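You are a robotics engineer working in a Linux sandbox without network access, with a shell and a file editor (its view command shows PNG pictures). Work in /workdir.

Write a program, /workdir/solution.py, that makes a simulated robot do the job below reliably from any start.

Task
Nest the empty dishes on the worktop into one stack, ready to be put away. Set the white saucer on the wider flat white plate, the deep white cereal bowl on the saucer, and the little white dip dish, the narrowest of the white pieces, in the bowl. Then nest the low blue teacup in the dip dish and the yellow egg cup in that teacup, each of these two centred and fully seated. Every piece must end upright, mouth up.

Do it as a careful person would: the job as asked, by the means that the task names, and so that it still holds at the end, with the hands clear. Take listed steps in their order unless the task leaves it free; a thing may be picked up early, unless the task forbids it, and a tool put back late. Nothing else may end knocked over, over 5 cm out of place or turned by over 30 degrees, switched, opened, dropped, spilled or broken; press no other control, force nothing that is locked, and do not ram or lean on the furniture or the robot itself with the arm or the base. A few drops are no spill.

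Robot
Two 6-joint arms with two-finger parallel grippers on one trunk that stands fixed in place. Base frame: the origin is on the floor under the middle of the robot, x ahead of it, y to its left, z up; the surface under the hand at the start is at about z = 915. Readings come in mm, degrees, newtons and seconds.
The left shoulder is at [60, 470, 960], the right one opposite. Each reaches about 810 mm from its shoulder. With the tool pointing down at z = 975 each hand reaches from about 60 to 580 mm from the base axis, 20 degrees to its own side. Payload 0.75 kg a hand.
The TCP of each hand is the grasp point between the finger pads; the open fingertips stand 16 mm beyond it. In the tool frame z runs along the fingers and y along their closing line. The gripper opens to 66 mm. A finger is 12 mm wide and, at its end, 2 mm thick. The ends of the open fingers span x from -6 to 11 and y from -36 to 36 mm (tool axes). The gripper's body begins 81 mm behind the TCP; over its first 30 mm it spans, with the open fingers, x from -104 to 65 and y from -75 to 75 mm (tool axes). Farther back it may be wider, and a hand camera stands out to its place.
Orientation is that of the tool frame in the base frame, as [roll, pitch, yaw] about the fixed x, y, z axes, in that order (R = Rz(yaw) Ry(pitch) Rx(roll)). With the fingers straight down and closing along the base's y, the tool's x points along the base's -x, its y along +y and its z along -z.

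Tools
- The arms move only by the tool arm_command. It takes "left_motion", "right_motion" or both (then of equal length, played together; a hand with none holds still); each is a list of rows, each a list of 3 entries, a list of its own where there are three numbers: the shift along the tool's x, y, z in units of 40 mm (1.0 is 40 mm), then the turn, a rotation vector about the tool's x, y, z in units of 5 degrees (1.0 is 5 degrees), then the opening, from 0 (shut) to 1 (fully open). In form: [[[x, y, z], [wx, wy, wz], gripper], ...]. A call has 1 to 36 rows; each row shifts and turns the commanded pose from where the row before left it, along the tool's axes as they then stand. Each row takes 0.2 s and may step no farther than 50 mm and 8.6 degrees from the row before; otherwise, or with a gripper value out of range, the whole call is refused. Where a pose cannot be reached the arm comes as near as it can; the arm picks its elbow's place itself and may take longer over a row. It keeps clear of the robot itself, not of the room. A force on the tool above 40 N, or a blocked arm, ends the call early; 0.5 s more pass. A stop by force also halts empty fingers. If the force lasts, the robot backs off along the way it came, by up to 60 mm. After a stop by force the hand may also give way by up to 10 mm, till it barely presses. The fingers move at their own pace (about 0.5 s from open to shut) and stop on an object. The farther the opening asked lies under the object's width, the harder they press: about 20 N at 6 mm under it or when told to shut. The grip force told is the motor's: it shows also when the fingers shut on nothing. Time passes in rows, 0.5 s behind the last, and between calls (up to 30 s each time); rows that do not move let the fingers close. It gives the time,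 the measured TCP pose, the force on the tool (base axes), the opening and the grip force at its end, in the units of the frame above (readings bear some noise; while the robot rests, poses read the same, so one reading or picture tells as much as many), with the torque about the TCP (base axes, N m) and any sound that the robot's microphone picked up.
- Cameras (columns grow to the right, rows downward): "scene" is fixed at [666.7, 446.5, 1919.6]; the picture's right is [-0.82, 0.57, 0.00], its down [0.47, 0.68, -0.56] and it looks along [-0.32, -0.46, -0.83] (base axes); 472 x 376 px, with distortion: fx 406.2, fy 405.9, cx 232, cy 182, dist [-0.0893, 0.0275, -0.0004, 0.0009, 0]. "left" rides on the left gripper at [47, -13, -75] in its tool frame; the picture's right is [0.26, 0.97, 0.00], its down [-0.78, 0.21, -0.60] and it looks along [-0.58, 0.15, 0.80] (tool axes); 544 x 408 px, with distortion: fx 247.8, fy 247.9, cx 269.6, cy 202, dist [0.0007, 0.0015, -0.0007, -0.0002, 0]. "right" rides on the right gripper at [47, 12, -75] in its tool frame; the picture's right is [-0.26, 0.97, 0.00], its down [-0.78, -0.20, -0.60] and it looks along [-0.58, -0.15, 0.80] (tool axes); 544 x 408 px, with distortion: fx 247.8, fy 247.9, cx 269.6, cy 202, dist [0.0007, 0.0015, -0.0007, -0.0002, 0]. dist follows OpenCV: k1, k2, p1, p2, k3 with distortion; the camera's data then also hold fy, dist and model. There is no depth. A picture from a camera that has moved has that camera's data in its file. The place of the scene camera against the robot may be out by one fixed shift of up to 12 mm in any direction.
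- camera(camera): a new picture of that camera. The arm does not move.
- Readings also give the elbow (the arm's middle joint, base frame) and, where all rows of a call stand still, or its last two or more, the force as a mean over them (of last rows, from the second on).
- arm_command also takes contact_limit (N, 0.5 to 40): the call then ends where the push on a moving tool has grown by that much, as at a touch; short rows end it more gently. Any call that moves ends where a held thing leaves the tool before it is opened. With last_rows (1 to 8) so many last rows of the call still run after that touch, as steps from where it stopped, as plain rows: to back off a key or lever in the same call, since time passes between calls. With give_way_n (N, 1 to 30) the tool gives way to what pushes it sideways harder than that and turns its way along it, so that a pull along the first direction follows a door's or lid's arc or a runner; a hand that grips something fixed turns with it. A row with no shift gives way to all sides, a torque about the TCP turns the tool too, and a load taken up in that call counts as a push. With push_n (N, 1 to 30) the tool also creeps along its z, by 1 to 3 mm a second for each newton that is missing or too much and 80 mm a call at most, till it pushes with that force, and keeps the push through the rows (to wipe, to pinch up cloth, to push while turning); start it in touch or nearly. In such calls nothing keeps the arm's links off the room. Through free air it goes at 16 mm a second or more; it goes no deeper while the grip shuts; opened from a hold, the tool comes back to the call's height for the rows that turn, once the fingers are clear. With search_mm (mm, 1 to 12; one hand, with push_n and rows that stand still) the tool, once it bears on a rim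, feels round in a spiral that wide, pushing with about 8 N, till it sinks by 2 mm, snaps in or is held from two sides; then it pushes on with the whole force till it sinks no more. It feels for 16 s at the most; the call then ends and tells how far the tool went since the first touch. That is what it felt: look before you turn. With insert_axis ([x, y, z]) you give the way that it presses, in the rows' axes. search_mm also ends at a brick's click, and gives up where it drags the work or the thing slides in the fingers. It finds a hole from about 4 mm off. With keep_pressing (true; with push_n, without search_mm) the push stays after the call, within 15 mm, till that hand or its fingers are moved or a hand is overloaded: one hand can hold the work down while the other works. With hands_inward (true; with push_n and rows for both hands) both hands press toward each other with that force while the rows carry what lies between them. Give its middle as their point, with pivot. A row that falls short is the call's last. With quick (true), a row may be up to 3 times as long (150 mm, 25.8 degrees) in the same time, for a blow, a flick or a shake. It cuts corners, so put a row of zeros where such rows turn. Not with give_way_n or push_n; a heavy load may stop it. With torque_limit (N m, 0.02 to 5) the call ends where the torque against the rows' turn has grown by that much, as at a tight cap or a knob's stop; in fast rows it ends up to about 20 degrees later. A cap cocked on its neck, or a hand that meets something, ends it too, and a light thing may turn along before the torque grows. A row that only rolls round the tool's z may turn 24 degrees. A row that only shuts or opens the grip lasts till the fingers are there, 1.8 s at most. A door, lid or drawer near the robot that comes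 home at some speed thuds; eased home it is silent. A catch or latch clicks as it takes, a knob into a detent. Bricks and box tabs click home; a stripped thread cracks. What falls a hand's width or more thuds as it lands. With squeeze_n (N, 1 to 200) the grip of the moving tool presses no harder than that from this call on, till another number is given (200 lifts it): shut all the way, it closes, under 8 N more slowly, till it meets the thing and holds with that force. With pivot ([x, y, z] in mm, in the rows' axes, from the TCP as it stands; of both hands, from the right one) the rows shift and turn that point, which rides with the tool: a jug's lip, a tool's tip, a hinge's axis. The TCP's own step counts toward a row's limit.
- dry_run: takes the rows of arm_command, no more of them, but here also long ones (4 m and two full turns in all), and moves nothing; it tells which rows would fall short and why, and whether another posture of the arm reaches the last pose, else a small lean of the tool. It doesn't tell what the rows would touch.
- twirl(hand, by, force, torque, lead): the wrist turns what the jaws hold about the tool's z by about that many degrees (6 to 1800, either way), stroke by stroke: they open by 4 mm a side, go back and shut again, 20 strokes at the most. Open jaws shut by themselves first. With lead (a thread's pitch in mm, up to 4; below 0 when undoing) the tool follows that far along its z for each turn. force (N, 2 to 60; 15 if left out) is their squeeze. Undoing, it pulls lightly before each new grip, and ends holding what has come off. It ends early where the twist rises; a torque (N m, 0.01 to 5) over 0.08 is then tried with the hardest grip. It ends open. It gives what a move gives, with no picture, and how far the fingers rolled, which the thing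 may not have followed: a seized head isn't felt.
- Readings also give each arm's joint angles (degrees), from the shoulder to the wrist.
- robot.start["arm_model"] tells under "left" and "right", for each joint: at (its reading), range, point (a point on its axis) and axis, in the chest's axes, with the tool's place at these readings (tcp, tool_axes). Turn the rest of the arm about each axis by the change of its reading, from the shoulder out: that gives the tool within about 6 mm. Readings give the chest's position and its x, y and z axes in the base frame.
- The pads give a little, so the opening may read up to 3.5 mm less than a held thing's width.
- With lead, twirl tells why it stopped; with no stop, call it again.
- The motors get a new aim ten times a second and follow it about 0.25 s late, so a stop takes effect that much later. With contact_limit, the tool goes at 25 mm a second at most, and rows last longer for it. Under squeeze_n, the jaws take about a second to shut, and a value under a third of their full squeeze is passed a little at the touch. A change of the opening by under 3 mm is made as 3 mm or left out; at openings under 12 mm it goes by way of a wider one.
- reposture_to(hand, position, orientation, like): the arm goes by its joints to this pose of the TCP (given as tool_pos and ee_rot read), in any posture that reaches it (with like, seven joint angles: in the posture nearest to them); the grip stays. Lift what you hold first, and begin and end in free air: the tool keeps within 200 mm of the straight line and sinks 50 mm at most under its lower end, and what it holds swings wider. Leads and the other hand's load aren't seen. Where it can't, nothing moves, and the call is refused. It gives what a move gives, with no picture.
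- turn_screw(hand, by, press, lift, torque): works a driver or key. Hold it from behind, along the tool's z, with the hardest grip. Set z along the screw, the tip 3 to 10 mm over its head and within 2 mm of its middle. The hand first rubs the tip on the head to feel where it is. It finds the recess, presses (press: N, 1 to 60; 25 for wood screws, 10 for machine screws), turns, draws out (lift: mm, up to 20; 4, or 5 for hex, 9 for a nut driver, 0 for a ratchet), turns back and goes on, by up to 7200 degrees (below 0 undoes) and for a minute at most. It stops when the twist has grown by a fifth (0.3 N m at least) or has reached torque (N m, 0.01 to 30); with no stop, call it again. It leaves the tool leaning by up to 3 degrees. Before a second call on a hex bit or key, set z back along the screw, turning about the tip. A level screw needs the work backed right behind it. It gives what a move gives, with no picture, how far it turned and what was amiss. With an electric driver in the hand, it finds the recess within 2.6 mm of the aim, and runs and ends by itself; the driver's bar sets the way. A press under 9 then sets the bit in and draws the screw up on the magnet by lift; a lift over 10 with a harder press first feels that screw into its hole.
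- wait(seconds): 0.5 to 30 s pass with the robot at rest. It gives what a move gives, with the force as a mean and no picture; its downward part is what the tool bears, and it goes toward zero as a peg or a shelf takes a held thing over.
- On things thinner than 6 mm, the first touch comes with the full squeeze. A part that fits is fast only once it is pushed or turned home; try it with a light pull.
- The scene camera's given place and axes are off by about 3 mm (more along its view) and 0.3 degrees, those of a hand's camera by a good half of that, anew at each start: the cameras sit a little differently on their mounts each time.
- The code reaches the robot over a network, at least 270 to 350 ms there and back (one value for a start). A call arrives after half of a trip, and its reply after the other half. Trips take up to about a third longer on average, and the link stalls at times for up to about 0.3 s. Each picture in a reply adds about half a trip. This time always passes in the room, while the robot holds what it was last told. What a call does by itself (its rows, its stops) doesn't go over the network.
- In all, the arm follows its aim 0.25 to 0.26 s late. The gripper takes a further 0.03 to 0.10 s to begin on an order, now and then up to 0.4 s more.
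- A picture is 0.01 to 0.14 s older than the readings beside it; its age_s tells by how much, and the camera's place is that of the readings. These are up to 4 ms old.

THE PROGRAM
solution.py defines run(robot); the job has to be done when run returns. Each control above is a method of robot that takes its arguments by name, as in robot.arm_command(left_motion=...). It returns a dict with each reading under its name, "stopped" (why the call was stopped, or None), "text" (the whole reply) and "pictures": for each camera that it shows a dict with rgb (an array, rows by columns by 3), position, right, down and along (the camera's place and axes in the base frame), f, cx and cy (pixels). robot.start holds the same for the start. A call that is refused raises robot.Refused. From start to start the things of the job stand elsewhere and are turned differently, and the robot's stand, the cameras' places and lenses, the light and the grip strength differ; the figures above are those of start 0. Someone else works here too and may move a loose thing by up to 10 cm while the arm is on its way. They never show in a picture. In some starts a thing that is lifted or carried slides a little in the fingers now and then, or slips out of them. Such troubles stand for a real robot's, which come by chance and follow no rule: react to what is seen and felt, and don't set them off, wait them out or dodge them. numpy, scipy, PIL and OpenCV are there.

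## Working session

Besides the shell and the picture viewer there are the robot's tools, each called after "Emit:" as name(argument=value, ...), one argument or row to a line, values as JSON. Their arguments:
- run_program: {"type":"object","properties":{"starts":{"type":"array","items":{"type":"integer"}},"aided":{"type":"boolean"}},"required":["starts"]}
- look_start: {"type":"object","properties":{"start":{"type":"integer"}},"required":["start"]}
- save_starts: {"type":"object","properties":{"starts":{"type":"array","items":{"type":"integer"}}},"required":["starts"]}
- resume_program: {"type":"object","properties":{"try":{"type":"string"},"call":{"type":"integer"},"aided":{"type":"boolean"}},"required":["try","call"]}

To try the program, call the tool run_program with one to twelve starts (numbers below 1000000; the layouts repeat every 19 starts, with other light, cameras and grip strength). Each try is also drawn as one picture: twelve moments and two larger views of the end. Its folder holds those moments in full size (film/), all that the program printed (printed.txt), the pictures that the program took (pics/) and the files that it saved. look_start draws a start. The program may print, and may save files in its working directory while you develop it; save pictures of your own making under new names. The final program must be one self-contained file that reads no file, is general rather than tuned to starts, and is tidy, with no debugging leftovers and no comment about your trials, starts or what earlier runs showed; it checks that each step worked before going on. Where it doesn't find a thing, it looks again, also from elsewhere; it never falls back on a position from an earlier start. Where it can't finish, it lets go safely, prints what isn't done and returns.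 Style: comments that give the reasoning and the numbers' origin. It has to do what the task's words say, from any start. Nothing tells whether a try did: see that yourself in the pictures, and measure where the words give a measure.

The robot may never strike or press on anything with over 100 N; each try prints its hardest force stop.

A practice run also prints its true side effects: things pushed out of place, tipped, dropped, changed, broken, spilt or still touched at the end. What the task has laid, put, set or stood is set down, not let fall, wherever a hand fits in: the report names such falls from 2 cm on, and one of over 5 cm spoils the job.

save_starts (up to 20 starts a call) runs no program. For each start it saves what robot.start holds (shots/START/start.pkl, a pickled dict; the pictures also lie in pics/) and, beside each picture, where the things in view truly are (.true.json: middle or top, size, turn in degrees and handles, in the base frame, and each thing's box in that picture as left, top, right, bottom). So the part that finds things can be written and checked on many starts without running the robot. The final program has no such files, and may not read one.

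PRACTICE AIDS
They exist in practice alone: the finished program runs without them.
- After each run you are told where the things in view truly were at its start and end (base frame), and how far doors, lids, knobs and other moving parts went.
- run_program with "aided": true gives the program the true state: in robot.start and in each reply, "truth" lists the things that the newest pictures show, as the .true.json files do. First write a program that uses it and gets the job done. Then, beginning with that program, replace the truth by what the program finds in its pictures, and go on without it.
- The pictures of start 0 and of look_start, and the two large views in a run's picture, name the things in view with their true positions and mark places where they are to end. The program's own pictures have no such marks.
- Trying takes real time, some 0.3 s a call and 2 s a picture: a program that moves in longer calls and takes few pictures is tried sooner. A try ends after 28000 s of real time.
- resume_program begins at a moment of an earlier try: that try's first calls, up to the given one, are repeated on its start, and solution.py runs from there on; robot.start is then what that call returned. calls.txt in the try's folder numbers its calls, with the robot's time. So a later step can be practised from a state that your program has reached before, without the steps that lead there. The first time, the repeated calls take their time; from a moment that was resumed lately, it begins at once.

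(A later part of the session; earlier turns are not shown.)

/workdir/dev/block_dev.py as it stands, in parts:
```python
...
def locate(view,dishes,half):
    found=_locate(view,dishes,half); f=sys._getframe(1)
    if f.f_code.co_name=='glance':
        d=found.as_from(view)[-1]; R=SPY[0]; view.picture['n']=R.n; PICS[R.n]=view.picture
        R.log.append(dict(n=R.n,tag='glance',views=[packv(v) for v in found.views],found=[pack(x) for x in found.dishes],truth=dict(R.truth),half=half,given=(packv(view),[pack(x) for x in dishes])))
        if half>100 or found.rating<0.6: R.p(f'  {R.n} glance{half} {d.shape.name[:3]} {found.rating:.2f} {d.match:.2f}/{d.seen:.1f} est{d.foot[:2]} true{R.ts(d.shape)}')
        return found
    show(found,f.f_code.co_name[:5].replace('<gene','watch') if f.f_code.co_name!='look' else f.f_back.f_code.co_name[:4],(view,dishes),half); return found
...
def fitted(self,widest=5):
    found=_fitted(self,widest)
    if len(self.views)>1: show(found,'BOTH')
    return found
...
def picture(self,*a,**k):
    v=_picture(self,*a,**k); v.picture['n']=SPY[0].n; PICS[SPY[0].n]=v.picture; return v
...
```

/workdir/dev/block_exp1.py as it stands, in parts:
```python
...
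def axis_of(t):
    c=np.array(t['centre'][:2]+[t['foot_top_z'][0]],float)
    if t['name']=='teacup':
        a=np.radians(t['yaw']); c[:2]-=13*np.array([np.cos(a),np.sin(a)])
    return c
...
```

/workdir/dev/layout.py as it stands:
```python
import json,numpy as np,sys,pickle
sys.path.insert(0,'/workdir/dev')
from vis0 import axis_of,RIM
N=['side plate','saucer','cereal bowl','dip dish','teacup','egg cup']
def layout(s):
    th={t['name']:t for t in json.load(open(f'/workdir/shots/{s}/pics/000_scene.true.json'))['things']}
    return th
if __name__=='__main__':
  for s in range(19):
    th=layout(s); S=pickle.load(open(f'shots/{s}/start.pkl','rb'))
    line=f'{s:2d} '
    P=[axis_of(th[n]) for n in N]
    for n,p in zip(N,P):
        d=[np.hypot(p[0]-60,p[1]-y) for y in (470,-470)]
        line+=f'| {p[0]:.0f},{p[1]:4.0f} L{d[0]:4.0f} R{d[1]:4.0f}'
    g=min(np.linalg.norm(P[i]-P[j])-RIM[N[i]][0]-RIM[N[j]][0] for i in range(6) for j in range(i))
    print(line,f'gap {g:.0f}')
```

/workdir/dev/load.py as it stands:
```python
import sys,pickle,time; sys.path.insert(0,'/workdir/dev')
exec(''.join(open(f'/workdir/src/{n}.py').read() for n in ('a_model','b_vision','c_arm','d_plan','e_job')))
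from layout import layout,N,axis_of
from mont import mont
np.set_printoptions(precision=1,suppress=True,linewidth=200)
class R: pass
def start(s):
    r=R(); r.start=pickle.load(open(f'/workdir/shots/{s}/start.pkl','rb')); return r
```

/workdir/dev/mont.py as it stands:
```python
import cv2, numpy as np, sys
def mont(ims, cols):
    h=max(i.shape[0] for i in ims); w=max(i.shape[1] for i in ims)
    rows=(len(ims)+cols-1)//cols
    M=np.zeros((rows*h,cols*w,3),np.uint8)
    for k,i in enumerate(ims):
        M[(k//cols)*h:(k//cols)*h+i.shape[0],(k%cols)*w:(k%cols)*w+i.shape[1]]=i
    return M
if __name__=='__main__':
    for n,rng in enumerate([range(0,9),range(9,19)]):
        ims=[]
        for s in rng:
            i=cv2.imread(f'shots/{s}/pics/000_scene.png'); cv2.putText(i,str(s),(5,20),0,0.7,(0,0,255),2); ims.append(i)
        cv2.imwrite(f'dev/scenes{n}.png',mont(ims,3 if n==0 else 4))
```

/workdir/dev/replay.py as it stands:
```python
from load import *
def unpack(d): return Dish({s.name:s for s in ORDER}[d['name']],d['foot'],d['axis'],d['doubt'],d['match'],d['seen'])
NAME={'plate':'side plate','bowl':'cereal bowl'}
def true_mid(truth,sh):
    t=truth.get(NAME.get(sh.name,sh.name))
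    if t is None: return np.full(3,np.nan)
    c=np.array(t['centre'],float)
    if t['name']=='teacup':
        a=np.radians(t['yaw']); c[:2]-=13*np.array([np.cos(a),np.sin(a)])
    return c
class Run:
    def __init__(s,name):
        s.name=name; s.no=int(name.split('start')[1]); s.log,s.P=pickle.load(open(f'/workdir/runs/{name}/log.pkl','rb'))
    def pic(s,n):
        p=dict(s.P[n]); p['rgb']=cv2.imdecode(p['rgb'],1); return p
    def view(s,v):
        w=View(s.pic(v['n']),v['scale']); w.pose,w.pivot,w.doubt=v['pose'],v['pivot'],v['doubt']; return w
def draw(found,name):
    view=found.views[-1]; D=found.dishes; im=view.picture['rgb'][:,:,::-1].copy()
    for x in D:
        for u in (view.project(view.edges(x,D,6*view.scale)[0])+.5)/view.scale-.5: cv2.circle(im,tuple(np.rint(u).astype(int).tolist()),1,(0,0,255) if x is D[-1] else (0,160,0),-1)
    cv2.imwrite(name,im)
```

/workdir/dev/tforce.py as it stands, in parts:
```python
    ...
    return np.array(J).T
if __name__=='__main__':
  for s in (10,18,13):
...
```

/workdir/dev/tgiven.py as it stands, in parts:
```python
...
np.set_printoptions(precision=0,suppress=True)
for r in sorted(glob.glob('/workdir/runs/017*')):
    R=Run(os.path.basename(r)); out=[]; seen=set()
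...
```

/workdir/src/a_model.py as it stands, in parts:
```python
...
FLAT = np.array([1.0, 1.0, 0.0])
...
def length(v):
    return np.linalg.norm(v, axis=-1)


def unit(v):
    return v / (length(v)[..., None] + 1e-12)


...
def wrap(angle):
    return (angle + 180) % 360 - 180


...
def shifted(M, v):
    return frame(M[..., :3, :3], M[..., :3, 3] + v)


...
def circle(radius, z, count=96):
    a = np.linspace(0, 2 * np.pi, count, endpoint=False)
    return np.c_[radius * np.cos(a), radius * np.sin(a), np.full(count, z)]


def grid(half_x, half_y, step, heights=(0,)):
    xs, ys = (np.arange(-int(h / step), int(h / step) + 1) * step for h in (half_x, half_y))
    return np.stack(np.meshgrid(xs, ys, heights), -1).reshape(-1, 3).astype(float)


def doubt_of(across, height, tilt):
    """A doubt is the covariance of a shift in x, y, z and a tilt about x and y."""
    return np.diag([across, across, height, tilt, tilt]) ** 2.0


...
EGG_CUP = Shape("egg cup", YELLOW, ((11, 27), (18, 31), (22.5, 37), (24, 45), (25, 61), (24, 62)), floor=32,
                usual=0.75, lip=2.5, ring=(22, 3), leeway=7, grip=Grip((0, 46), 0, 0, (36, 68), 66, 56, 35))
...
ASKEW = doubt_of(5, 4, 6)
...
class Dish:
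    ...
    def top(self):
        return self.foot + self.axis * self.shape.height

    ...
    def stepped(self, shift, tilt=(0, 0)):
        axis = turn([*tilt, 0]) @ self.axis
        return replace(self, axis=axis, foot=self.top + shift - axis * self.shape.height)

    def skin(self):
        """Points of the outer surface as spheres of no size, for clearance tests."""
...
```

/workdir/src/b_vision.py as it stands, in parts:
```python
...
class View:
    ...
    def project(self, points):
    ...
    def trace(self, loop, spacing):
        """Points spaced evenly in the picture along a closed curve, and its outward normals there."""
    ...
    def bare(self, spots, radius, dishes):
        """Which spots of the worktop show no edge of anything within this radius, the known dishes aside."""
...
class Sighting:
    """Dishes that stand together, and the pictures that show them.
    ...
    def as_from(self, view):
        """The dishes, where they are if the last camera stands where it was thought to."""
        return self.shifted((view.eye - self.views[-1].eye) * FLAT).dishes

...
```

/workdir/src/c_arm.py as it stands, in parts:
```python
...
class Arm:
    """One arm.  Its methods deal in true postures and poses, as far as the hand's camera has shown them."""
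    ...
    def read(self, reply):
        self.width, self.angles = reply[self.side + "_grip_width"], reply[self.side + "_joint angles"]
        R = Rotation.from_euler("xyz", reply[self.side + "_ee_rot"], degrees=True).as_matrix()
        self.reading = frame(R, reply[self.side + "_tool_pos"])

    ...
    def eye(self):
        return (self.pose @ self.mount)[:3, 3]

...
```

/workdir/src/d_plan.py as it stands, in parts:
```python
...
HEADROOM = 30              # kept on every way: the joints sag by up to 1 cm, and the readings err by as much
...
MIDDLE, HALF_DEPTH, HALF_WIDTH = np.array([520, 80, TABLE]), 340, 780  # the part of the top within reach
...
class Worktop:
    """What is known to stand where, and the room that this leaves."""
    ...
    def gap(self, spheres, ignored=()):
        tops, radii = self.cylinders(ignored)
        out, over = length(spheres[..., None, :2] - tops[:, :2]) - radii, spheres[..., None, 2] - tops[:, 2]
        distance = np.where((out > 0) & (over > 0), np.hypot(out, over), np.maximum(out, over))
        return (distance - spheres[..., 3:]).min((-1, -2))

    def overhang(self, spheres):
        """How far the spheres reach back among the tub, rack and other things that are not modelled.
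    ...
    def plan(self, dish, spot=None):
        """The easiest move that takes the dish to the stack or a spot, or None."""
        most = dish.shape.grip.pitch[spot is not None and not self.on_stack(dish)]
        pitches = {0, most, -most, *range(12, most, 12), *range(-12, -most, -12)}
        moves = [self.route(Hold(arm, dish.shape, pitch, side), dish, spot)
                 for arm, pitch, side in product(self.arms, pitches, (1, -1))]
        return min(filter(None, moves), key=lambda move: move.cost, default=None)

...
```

View /workdir/dev/v.png

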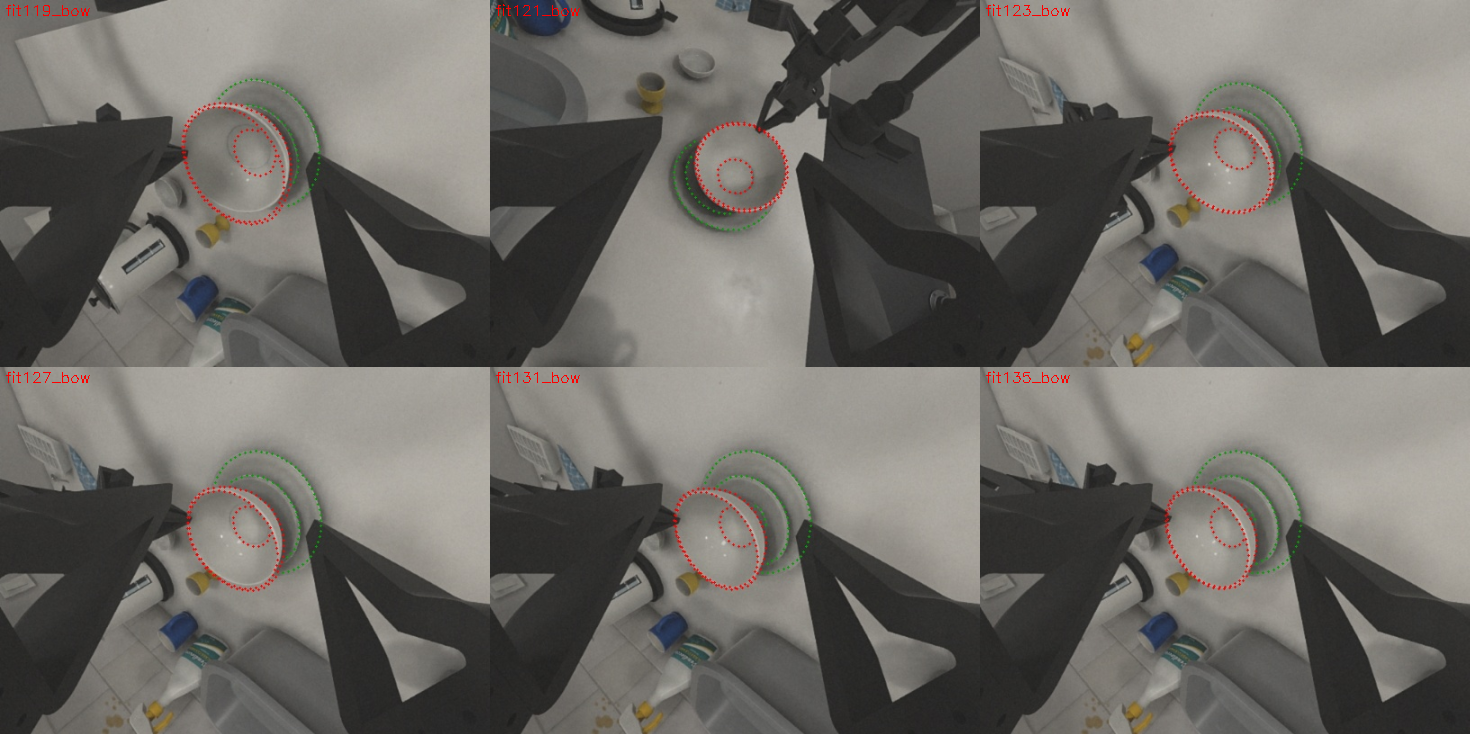

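```bash
cd /workdir/dev; nproc; cat > ttri.py <<'E'
from replay import *
import glob,os
from multiprocessing import Pool
cv2.setNumThreads(1)
def crossing(eyes,points,reg=0.01):
    planes=[np.eye(3)-(1-reg)*np.outer(r,r) for r in unit(np.array(points)-eyes)]
    return np.linalg.solve(sum(planes),sum(P@p for P,p in zip(planes,points)))
def job(name):
    R=Run(name); out=[]
    for e in R.log:
        if e['tag']!='BOTH': continue
        e1,e2=[[x for x in R.log if x['n']==v['n'] and x['tag']=='exam'][-1] for v in e['views'][-2:]]
        held=abs(e1['given'][1][-1]['doubt'][0,0]-100)<1
        if e['found'][-1]['name']=='teacup' and R.no==66: continue
        err=lambda D:D[-1].middle-D[-2].middle-true_mid(e['truth'],D[-1].shape)+true_mid(e['truth'],D[-2].shape)
        row=[err([unpack(d) for d in e['found']])]
        for hz in (6,12):
            G=[unpack(d) for d in e1['given'][1]]
            if held: G[-1]=replace(G[-1],doubt=doubt_of(10,hz,6))
            f1=locate(R.view(e1['given'][0]),G,e1['half'])
            G2=[unpack(d) for d in e2['given'][1]]
            f1=f1.shifted((G2[0].foot-f1.dishes[0].foot)*FLAT)
            G2[-1]=replace(f1.dishes[-1],doubt=ASKEW)
            f2=locate(R.view(e2['given'][0]),G2,25)
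            V=f1.views+f2.views
            a=Sighting(V,f2.dishes).fitted(4)
            p=crossing([v.eye for v in V],[G2[-1].top,f2.dishes[-1].top])
            b=Sighting(V,[*f2.dishes[:-1],f2.dishes[-1].stepped(p-f2.dishes[-1].top)]).fitted(4)
            c=b.fitted(2)
            row+=[err(a.dishes),err(b.dishes),err(c.dishes)]
        out.append((R.no,e['n'],e['found'][-1]['name'],held,np.array(row)))
    return out
if __name__=='__main__':
    rows=sum(Pool(4).map(job,[os.path.basename(r) for r in sorted(glob.glob('/workdir/runs/017*'))]),[])
    for held in (True,False):
        A=np.array([r[4] for r in rows if r[3]==held]); H=np.hypot(A[...,0],A[...,1])
        print('held',held,len(A),'\n lateral mean',H.mean(0),'p90',np.percentile(H,90,axis=0),'max',H.max(0),'\n z rms',np.sqrt((A[...,2]**2).mean(0)),'max',abs(A[...,2]).max(0))
    for r in rows:
        L=np.linalg.norm(r[4],axis=1)
        if L.max()>7: print(r[:4],L)
E
time OMP_NUM_THREADS=1 OPENBLAS_NUM_THREADS=1 python3 ttri.py
```

```text
2
held True 57 
 lateral mean [2.4 2.5 1.8 1.8 2.3 1.9 1.8] p90 [4.2 4.2 3.6 3.7 4.1 3.9 3.9] max [17.2 17.1  6.3  6.  15.3  6.7  5.9] 
 z rms [2.9 2.9 2.3 2.3 2.6 2.5 2.4] max [13.4 13.4 10.8 10.   9.3  8.3  8.1]
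held False 57 
 lateral mean [2.2 2.2 2.3 2.3 2.2 2.3 2.3] p90 [5.5 5.5 5.5 5.6 5.5 5.5 5.6] max [8.  7.7 7.5 7.5 7.7 7.5 7.5] 
 z rms [2.1 2.1 2.2 2.3 2.1 2.2 2.3] max [5.6 5.6 5.2 5.7 5.6 5.2 5.7]
(65, 90, 'bowl', np.True_) [1.4 1.4 1.  1.  7.6 9.8 9. ]
(65, 194, 'teacup', np.False_) [7.7 7.7 8.  8.1 7.7 8.  8.1]
(66, 111, 'dip dish', np.True_) [11.2 11.2  1.1  1.9 10.8  1.9  2.2]
(68, 123, 'bowl', np.True_) [15.6 15.6 12.5 11.7 10.4  4.9  4. ]
(68, 276, 'egg cup', np.False_) [7.1 7.1 7.3 7.8 7.1 7.3 7.8]
(69, 193, 'teacup', np.False_) [8.1 8.1 7.8 7.9 8.1 7.8 7.9]
(72, 202, 'teacup', np.False_) [8.6 8.3 8.2 8.2 8.3 8.2 8.2]
(74, 235, 'egg cup', np.True_) [4.5 4.5 4.1 4.5 5.  8.4 7.6]
(75, 156, 'dip dish', np.True_) [19.9 19.9  7.5  5.8 17.9  7.5  5.8]
(75, 240, 'egg cup', np.True_) [8.  8.  2.9 3.2 4.  8.9 8.1]
real	3m58.056s
user	7m35.808s
sys	0m1.973s
```

```bash
cd /workdir; sed -n '/ 215 out/,$p' runs/017_start63/trace.txt | cut -c1-150 | head -24; cat dev/tplan.py; cd dev; cat > trelay.py <<'E'
from replay import *
import sys
R=Run('017_start73'); r=start(73%19)
arms=[Arm(r,s) for s in ('left','right')]; top=Worktop(arms)
for e in R.log:
    if e['tag']=='exam' and len(e['found'])==1 and e['found'][0]['match']>.7:
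        v=e['given'][0]; d=Sighting([R.view(e['views'][-1])],[unpack(e['found'][0])]).as_from(R.view(v))[0]; top.places.append(d); print(d.shape.name,d.foot)
egg=[d for d in top.places if d.shape is EGG_CUP][0]; top.loose={EGG_CUP:egg}
top.stack=[unpack(d) for d in [e for e in R.log if e['tag']=='BOTH'][-1]['found']]
g=[e for e in R.log if e['tag']=='glance'][-1]; view=R.view(g['given'][0])
spots = MIDDLE + grid(220, 600, 25); dish=egg
skins = Dish(dish.shape, np.zeros(3)).skin() + np.insert(spots, 3, 0, 1)[:, None]
front = min(d.foot[0] - d.shape.radius for d in top.places); margin=45
A=view.bare(spots, margin, top.places); B=spots[:, 0] > front + margin; C=top.gap(skins, [dish.shape]) > HEADROOM; D=top.overhang(skins) < 0
print(front,A.sum(),B.sum(),C.sum(),D.sum(),(A&B&C&D).sum())
im=cv2.resize(view.picture['rgb'][:,:,::-1].copy(),None,fx=2.5,fy=2.5)
for s,a,b in zip(spots,A,B&C&D):
    col=(0,0,255) if not a else (255,0,0) if not b else (0,160,0)
    if a and b and -400<s[1]<100:
        p,q=top.plan(dish,s),top.plan(Dish(dish.shape,s))
        col=(0,255,0) if p and q else (0,255,255) if p else (255,0,255) if q else (0,0,0)
    cv2.circle(im,tuple((view.project(s)*2.5).astype(int).tolist()),3,col,-1)
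cv2.imwrite('v.png',im)
E
time python3 trelay.py
```

```text
   215 out dip[407.  -5. 950.]t0 tea[403.6  -1.2 976. ]t3 egg[ 364. -660.  938.]t86
  217 exam egg 0.10/1.0 t0.0 est[ 392.5 -152.8] true[ 364. -660.  938.]t86
  217 exam egg 0.14/1.0 t0.0 est[ 304.1 -212.1] true[ 364. -660.  938.]t86
  222 exam egg 0.03/1.0 t0.0 est[447.  -99.2] true[ 364. -660.  938.]t86
  222 exam egg 0.12/0.9 t0.0 est[471.6 -27. ] true[ 364. -660.  938.]t86
  225 exam egg 0.95/0.6 1.12/0.3 1.19/0.6 1.23/0.1 1.06/0.6 0.20/0.5 t0.9 rel[-62.7 -35.4   8.3] err[-23.1 623.4  46.3] T86
  225 exam egg 0.95/0.6 1.10/0.4 1.21/0.8 0.67/0.1 1.05/0.5 0.19/0.5 t0.7 rel[-21.6  19.9   7.1] err[ 18.1 678.7  45.1] T86
  228 exam egg 0.87/0.5 1.05/0.3 1.06/0.7 0.23/0.0 0.89/0.7 0.26/0.4 t0.2 rel[12.3 68.1  7.5] err[ 51.9 726.9  45.5] T86
  228 exam egg 0.88/0.5 1.04/0.3 1.07/0.7 0.24/0.0 0.90/0.7 0.27/0.4 t0.2 rel[12.8 67.6  7.1] err[ 52.4 726.4  45.1] T86
  232 exam egg 0.40/1.0 t0.0 est[ 774.2 -622.4] true[ 364. -660.  938.]t86
  232 exam egg 0.35/1.0 t0.0 est[ 767.6 -617.2] true[ 364. -660.  938.]t86
  234 exam egg 0.46/0.7 t0.0 est[ 842.2 -588.7] true[ 364. -660.  938.]t86
  234 exam egg 0.48/0.7 t0.0 est[ 842.4 -588.7] true[ 364. -660.  938.]t86
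  236 exam egg 0.32/1.0 t0.0 est[ 766.8 -584.3] true[ 364. -660.  938.]t86
  236 exam egg 0.37/0.9 t0.0 est[ 851.2 -591.6] true[ 364. -660.  938.]t86
  238 exam egg 0.30/1.0 t0.0 est[ 371.5 -674. ] true[ 364. -660.  938.]t86
  240 exam egg 0.36/1.0 t0.0 est[ 764.9 -607.9] true[ 364. -660.  938.]t86
  242 exam egg 0.14/1.0 t0.0 est[631.1  29.9] true[ 364. -660.  938.]t86
  245 exam egg 0.16/0.8 t0.0 est[469.9 -43. ] true[ 364. -660.  938.]t86
  247 exam egg 0.43/0.8 t0.0 est[242.4 329.2] true[ 364. -660.  938.]t86
  249 exam egg 0.21/0.9 t0.0 est[245.2 465.8] true[ 364. -660.  938.]t86
  251 exam egg 0.22/0.8 t0.0 est[637.2 717.2] true[ 364. -660.  938.]t86
## 252 Stopped: the egg cup is nowhere to be seen.
## 252 Not in the stack: egg cup
from load import *
for s in map(int,sys.argv[1:]) if len(sys.argv)>1 else range(19):
    r=start(s); job=Job(r); top=job.top; th=layout(s); t0=time.time()
    for sh,n in zip(ORDER,N):
        top.places.append(Dish(sh,np.r_[axis_of(th[n])[:2],TABLE])); top.record(top.places[-1:])
    top.handle=th['teacup']['yaw']; view=View(r.start['pictures']['scene']); line=f'{s:2d}'
    for sh in ORDER[1:]:
        m=top.plan(top.loose[sh])
        if not m:
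            m=top.relay(top.loose[sh],view)
            if not m: line+=' NONE'; break
            line+=f' ({m.hold.arm.side[0]}{m.hold.pitch} {m.cost:.1f} {m.spot[0]:.0f},{m.spot[1]:.0f} e{m.postures[-1][2]:.0f})'; top.record([Dish(sh,m.spot)]); m=top.plan(top.loose[sh])
        arm=m.hold.arm; arm.reading=arm.tool(m.postures[-1])
        arm.load=m.hold.load; arm.opening=0; top.loose.pop(sh)
        w,=[a for a in job.arms if a is not arm]; w.reading=w.tool(w.rest); w.opening=66
        D=[*top.stack,arm.load.moved(arm.pose)]
        c1,p1=top.vantage(w,D,320); e1=(w.tool(p1)@w.mount)[:3,3]; w.reading=w.tool(p1); c2,p2=top.vantage(w,D,320,[e1]); e2=(w.tool(p2)@w.mount)[:3,3]
        T=D[-1].top; ang=length(swing(unit(e1-T),unit(e2-T))); T=(T+D[-2].top)/2
        v=lambda e,p:f'{length(e-T)/10:.0f}/{np.degrees(np.arcsin(unit(e-T)[2])):.0f}'+('U' if abs(p[5]+p[3]*np.cos(np.radians(p[4])))>100 else '')
        line+=f' |{arm.side[0]}{m.hold.pitch} {m.cost:.1f} {v(e1,p1)} {v(e2,p2)} {ang:.0f}'
        arm.load=None; top.stack.append(Dish(sh,top.seat))
    print(line,f'{time.time()-t0:.0f}s',flush=True)
saucer [390.5 321.2 915. ]
teacup [596.8 199.8 915. ]
plate [380.2  35.9 915. ]
egg cup [ 745.1 -151.8  915. ]
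bowl [ 328.6 -225.5  915. ]
dip dish [ 537.2 -277.5  915. ]
253.79487173823327 550 833 749 416 284
real	0m29.514s
user	0m29.477s
sys	0m0.164s
```

View /workdir/dev/v.png

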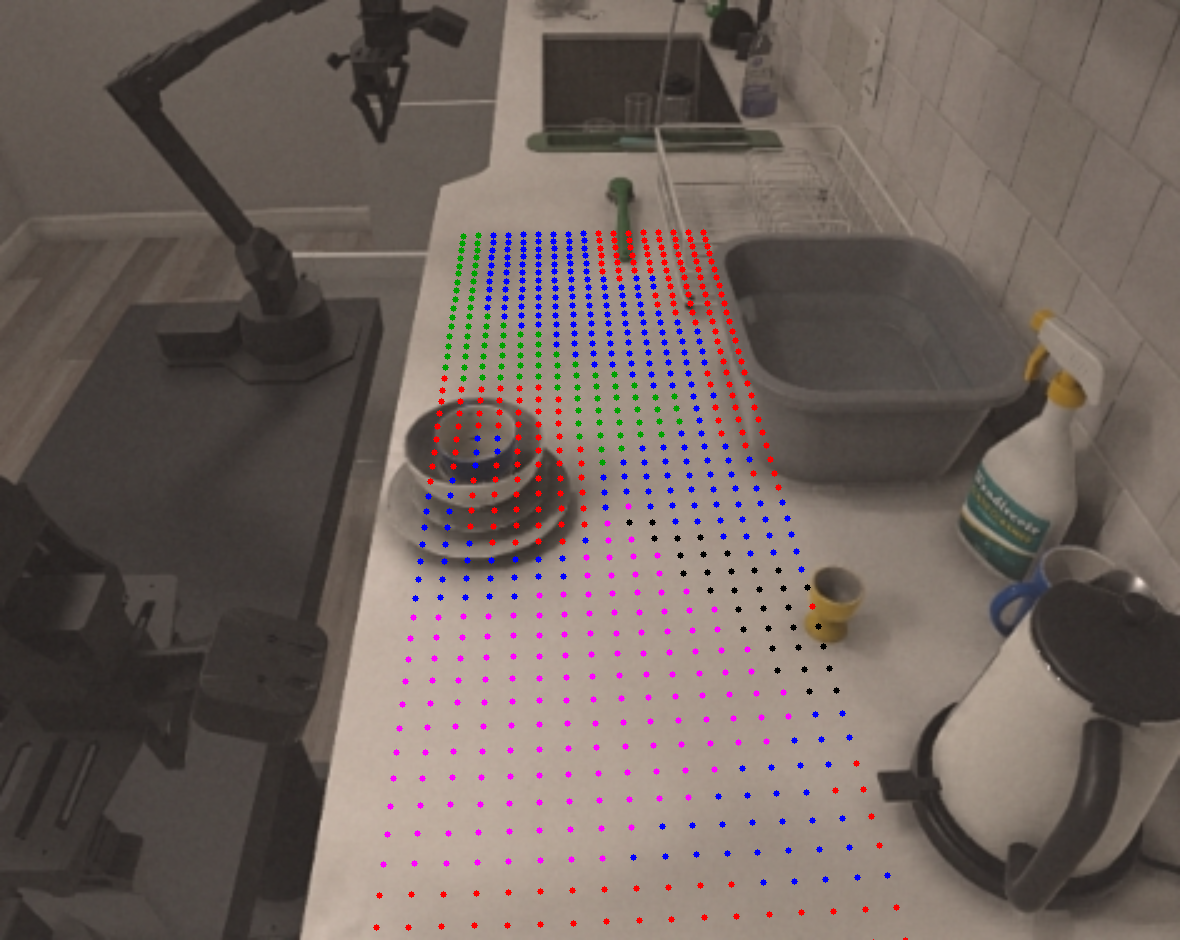

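```bash
cd /workdir; head -14 runs/017_start73/trace.txt | cut -c1-120; cd dev; python3 - <<'E'
from load import *
for s in range(19):
    th=layout(s); print(s,' '.join(f"{n.split()[-1][:3]} {axis_of(th[n])[0]:.0f},{axis_of(th[n])[1]:.0f}/{min(np.hypot(axis_of(th[n])[0]-60,axis_of(th[n])[1]-y) for y in (470,-470)):.0f}" for n in N))
E
grep -h -m3 "egg" ../runs/01[67]*/trace.txt | grep -E "exam egg [01]\.[0-9]+/[01]\.[0-9] t" | cut -c1-100 | head -30
```

```text
  9 exam sau 1.05/1.0 t0.0 est[390.5 321.2] true[396. 325. 925.]t0
  11 exam tea 0.96/1.0 t0.0 est[596.8 199.8] true[589.7 185.  946. ]t0
  13 exam pla 0.95/0.9 t0.0 est[380.2  35.9] true[378.  28. 925.]t0
  17 exam egg 0.90/1.0 t0.0 est[ 745.1 -151.8] true[ 720. -155.  946.]t0
  19 exam bow 1.11/1.0 t0.0 est[ 328.6 -225.5] true[ 349. -231.  949.]t0
  21 exam dip 1.12/1.0 t0.0 est[ 537.2 -277.5] true[ 546. -284.  930.]t0
STACK  | [378.  28. 925.]t0
PLAN 23 saucer left pitch 0 side 1 bearings 140 100 cost 1.1 None handle 95
  25 pick sau 0.86/0.7 t0.0 est[394.2 337.9] true[396. 325. 925.]t0
  27 pick sau 0.78/0.6 t0.0 est[391.  336.9] true[396. 325. 925.]t0
   31 shut w 3.9 [399. 322. 927.]t4
   33 lifted w 1.8 [394. 328. 968.]t21
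  38 exam sau 0.90/0.5 0.82/0.9 t16.1 rel[-2.3 -1.6 58.8] err[ 0.7 -1.6 -3.2] T21
  40 exam sau 1.02/0.6 0.89/0.9 t19.2 rel[-1.5  0.2 60.8] err[ 0.5  1.2 -2.2] T21
0 pla 312,-138/417 sau 435,256/432 bow 364,-496/305 dis 497,-333/458 tea 497,75/589 cup 666,-251/644
1 pla 321,39/504 sau 345,379/299 bow 409,-341/372 dis 490,-172/523 tea 497,339/456 cup 664,-84/717
2 pla 408,-22/567 sau 315,353/281 bow 386,-251/393 dis 577,-387/524 tea 439,167/485 cup 674,-140/697
3 pla 470,11/615 sau 472,218/483 bow 401,-270/395 dis 598,-242/584 tea 595,374/544 cup 727,-163/734
4 pla 449,23/593 sau 402,337/367 bow 402,-330/370 dis 669,-256/646 tea 584,288/555 cup 695,-107/731
5 pla 304,105/439 sau 286,313/275 bow 363,-138/449 dis 564,-50/656 tea 497,214/506 cup 661,-106/703
6 pla 407,-8/578 sau 338,231/367 bow 377,-322/350 dis 541,-315/505 tea 502,276/483 cup 685,-81/736
7 pla 416,-102/512 sau 489,351/445 bow 391,-316/365 dis 560,-372/510 tea 555,194/567 cup 687,-178/692
8 pla 480,-80/573 sau 381,340/346 bow 373,-407/319 dis 624,-369/573 tea 584,123/628 cup 541,-224/540
9 pla 480,-180/510 sau 326,157/411 bow 400,-392/349 dis 604,-377/552 tea 570,8/688 cup 771,-242/747
10 pla 358,-91/482 sau 297,235/334 bow 339,-372/296 dis 524,-287/499 tea 474,166/514 cup 652,-301/616
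11 pla 420,-58/547 sau 321,223/359 bow 324,-408/271 dis 576,-309/541 tea 506,281/484 cup 614,-157/636
12 pla 530,-130/580 sau 530,224/530 bow 401,-328/369 dis 654,-334/609 tea 592,49/678 cup 730,-209/719
13 pla 352,55/507 sau 273,283/283 bow 346,-208/388 dis 547,-148/584 tea 510,260/496 cup 537,47/638
14 pla 379,-50/527 sau 358,306/340 bow 365,-399/313 dis 546,-321/508 tea 530,176/554 cup 685,-157/699
15 pla 365,49/520 sau 327,396/277 bow 358,-320/334 dis 556,-112/612 tea 513,285/489 cup 672,-54/740
16 pla 378,28/545 sau 396,325/366 bow 349,-231/375 dis 546,-284/520 tea 590,185/601 cup 720,-155/731
17 pla 463,114/538 sau 345,342/312 bow 368,-183/421 dis 549,-81/625 tea 539,285/513 cup 670,-63/733
18 pla 373,362/331 sau 287,715/334 bow 306,68/471 dis 531,85/608 tea 510,640/482 cup 634,278/605
  16 exam egg 0.98/1.0 t0.0 est[ 679.1 -240. ] true[ 666. -251.  946.]t0
  15 exam egg 0.93/1.0 t0.0 est[656.6 -90.4] true[664. -84. 946.]t0
  16 exam egg 0.92/1.0 t0.0 est[ 670.6 -127.9] true[ 674. -140.  946.]t0
  16 exam egg 0.78/1.0 t0.0 est[ 719.8 -162. ] true[ 727. -163.  946.]t0
  15 exam egg 0.96/0.9 t0.0 est[ 707.4 -106.4] true[ 695. -107.  946.]t0
  18 exam egg 0.75/1.0 t0.0 est[ 645.9 -117. ] true[ 661. -106.  946.]t0
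  17 exam egg 0.92/1.0 t0.0 est[692. -81.] true[685. -81. 946.]t0
  16 exam egg 1.05/1.0 t0.0 est[ 706.1 -187.8] true[ 687. -178.  946.]t0
  16 exam egg 0.91/0.9 t0.0 est[ 546.5 -229.4] true[ 541. -224.  946.]t0
  16 exam egg 1.07/1.0 t0.0 est[ 784.3 -231. ] true[ 771. -242.  946.]t0
  18 exam egg 1.12/1.0 t0.0 est[ 665.9 -286.5] true[ 652. -301.  946.]t0
  12 exam egg 1.11/1.0 t0.0 est[646.9 265.2] true[634. 278. 946.]t0
  20 exam egg 0.89/1.0 t0.0 est[ 738.3 -157.5] true[ 727. -163.  946.]t0
  19 exam egg 0.98/1.0 t0.0 est[ 664.5 -117.4] true[ 661. -106.  946.]t0
  17 exam egg 0.93/1.0 t0.0 est[698.1 -77.7] true[685. -81. 946.]t0
  16 exam egg 0.93/1.0 t0.0 est[ 711.5 -173.3] true[ 687. -178.  946.]t0
  16 exam egg 1.05/1.0 t0.0 est[ 550.4 -226. ] true[ 541. -224.  946.]t0
  16 exam egg 0.92/1.0 t0.0 est[ 788.4 -237.7] true[ 771. -242.  946.]t0
  16 exam egg 1.11/1.0 t0.0 est[ 628.2 -172.7] true[ 614. -157.  946.]t0
  16 exam egg 1.04/1.0 t0.0 est[ 748.6 -220. ] true[ 730. -209.  946.]t0
  20 exam egg 0.34/1.0 t0.0 est[ 728.5 -578.4] true[672. -54. 946.]t0
  20 exam egg 0.48/0.6 t0.0 est[ 783.2 -575.3] true[672. -54. 946.]t0
  22 exam egg 0.41/0.8 t0.0 est[ 789.8 -543.3] true[672. -54. 946.]t0
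  17 exam egg 0.90/1.0 t0.0 est[ 745.1 -151.8] true[ 720. -155.  946.]t0
  15 exam egg 1.08/1.0 t0.0 est[683.6 -75.2] true[670. -63. 946.]t0
  10 exam egg 1.03/1.0 t0.0 est[653.1 271.3] true[634. 278. 946.]t0
```

```bash
cd /workdir/dev; cat > tbias.py <<'E'
from replay import *
import glob,os,re
from collections import defaultdict
B=defaultdict(list); C=defaultdict(list)
for r in sorted(glob.glob('/workdir/runs/017*')):
    R=Run(os.path.basename(r))
    for e in R.log:
        if e['tag']=='exam' and e['found'][-1]['match']>.75:
            D=[unpack(d) for d in e['found']]; eye=e['views'][-1]['pose'][:3,3]; ray=unit(D[-1].top-eye)
            if len(D)>1 and D[-1].foot[2]-D[-2].foot[2]>30:
                err=D[-1].middle-D[0].middle-true_mid(e['truth'],D[-1].shape)+true_mid(e['truth'],D[0].shape)
                B[D[-1].shape.name].append(100*err@ray/length(D[-1].top-eye))
            if len(D)==1:
                g=e['given'][0]['pose'][:3,3]; est=D[0].middle+(g-eye)*FLAT
                C[D[0].shape.name].append([(est-true_mid(e['truth'],D[0].shape))@unit(ray*FLAT),(eye-g)[2]])
    T=open(r+'/trace.txt').read(); s=''
    for m in re.finditer(r'PLAN (\d+) egg.*handle (\S+)',T):
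        t=[e for e in R.log if e['n']<=int(m[1])][-1]['truth']['teacup']; s+=f" {wrap(float(m[2])-t['yaw']):.0f}"
    print(R.no,'handle err in stack',s)
for k in B: print(k,'held: % farther',np.round(np.median(B[k]),1),np.round(np.std(B[k]),1),len(B[k]))
for k in C: print(k,'table: farther, camera raised',np.median(C[k],0),np.std(C[k],0),len(C[k]))
E
python3 tbias.py; grep -E "exam tea" ../runs/017_start66/trace.txt | tail -n +8 | awk '{print $8}' | sort -r | head -12 | tr '\n' ' '
```

```text
60 handle err in stack  -7 -7
62 handle err in stack  -1 -1
63 handle err in stack  2 2
64 handle err in stack  0 0
65 handle err in stack  1 1
66 handle err in stack 
68 handle err in stack  -10 -10
69 handle err in stack  5 5
72 handle err in stack  1 1 1
73 handle err in stack 
74 handle err in stack  -4 -4
75 handle err in stack  4
saucer held: % farther 0.4 1.2 24
bowl held: % farther -0.8 1.9 24
dip dish held: % farther -0.1 2.3 24
teacup held: % farther -0.8 0.9 19
egg cup held: % farther 0.9 1.7 18
saucer table: farther, camera raised [-0.4  1.2] [1.8 3.4] 14
plate table: farther, camera raised [3.4 1.3] [5.1 4.9] 12
egg cup table: farther, camera raised [11.9  9.4] [121.9   3.5] 21
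dip dish table: farther, camera raised [-1.  -1.4] [5.8 3.4] 14
bowl table: farther, camera raised [-1.3 -0.7] [5.9 3. ] 15
teacup table: farther, camera raised [-7.9 -1.8] [9.  4.6] 14
0.99/0.3 0.94/0.3 0.86/0.4 0.84/0.4 0.80/0.4 0.75/0.4 0.72/0.4 0.66/0.5 0.66/0.4 0.66/0.2 0.60/0.3 0.59/0.5 
```

```bash
cd /workdir/dev; cat > tegg.py <<'E'
from replay import *
import glob,os
S=[]
for r in sorted(glob.glob('/workdir/runs/017*')):
    R=Run(os.path.basename(r))
    for e in R.log:
        if e['tag'] in('exam','pick') and e['found'][-1]['match']>.8 and len(e['found'])==1 and e['found'][0]['name']=='egg cup' and e['half']>10:
            g=R.view(e['given'][0]); v=R.view(e['views'][-1]); S.append((e['tag'],g.shifted((v.eye-g.eye)*FLAT),v,unpack(e['found'][0])))
print(len(S))
def ev(tag,**k):
    sh=replace(EGG_CUP,**k); out=[]
    for t,g,v,d in S:
        f=Sighting([v],[replace(d,shape=sh)]).fitted(3).fitted(2); w=f.views[0]
        out.append([t=='pick',f.dishes[0].match*100,length(w.eye-d.top)/length(v.eye-d.top)*100-100,(w.eye-g.eye)[2]])
    out=np.array(out); print(tag,'exam',np.median(out[out[:,0]==0,1:],0),'pick',np.median(out[out[:,0]==1,1:],0),flush=True)
W=np.array(EGG_CUP.wall,float)
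ev('as is')
for dr in (-.5,-1): ev(f'r{dr}',wall=tuple(map(tuple,W+[dr,0])))
for ring in ((21,3),(20,3),(22,1),(21,1),(21,5)): ev(f'ring{ring}',ring=ring)
for lip in (2,3,3.5): ev(f'lip{lip}',lip=lip)
ev('top',wall=((11, 27), (18, 31), (22.5, 37), (24, 45), (24.3, 60), (23.3, 61)))
E
time python3 tegg.py; grep -h '"egg cup"' -A14 ../shots/0/pics/*scene.true.json | tr -d ' \n' | cut -c1-200
```

```text
33
as is exam [96.9  0.7 11.2] pick [96.   0.  -4.1]
r-0.5 exam [97.  -0.5 11.2] pick [94.9 -1.1 -3.1]
r-1 exam [96.9 -1.5 10.7] pick [87.1 -1.9 -2.3]
ring(21, 3) exam [97.3  0.3  7.1] pick [98.3 -0.5 -6.6]
ring(20, 3) exam [94.8 -0.3  3.7] pick [89.3 -1.5 -8.6]
ring(22, 1) exam [95.6  1.2 13.8] pick [96.3  1.  -0.6]
ring(21, 1) exam [98.2  0.6 10.6] pick [103.7   0.1  -3.2]
ring(21, 5) exam [95.7 -0.1  4.2] pick [84.7 -0.6 -6.2]
lip2 exam [96.7  1.2  9.9] pick [97.9  0.1 -5.5]
lip3 exam [97.2  0.4 12.4] pick [94.8  0.  -2.8]
lip3.5 exam [96.   0.1 13.3] pick [92.1  0.  -1.6]
top exam [98.7 -0.8  9.1] pick [91.2 -1.8 -5.1]
{"time_s":0.0,"things":[{"name":"saucer","centre":[435.0,256.0,925.0],"size":[150.0,148.0,20.0],"yaw":111.0,"tilt":0,"foot_top_z":[915.0,935.0],"box":[235,277,297,340]},{"name":"sideplate","centre":[3
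real	0m18.015s
user	0m17.764s
sys	0m0.325s
```

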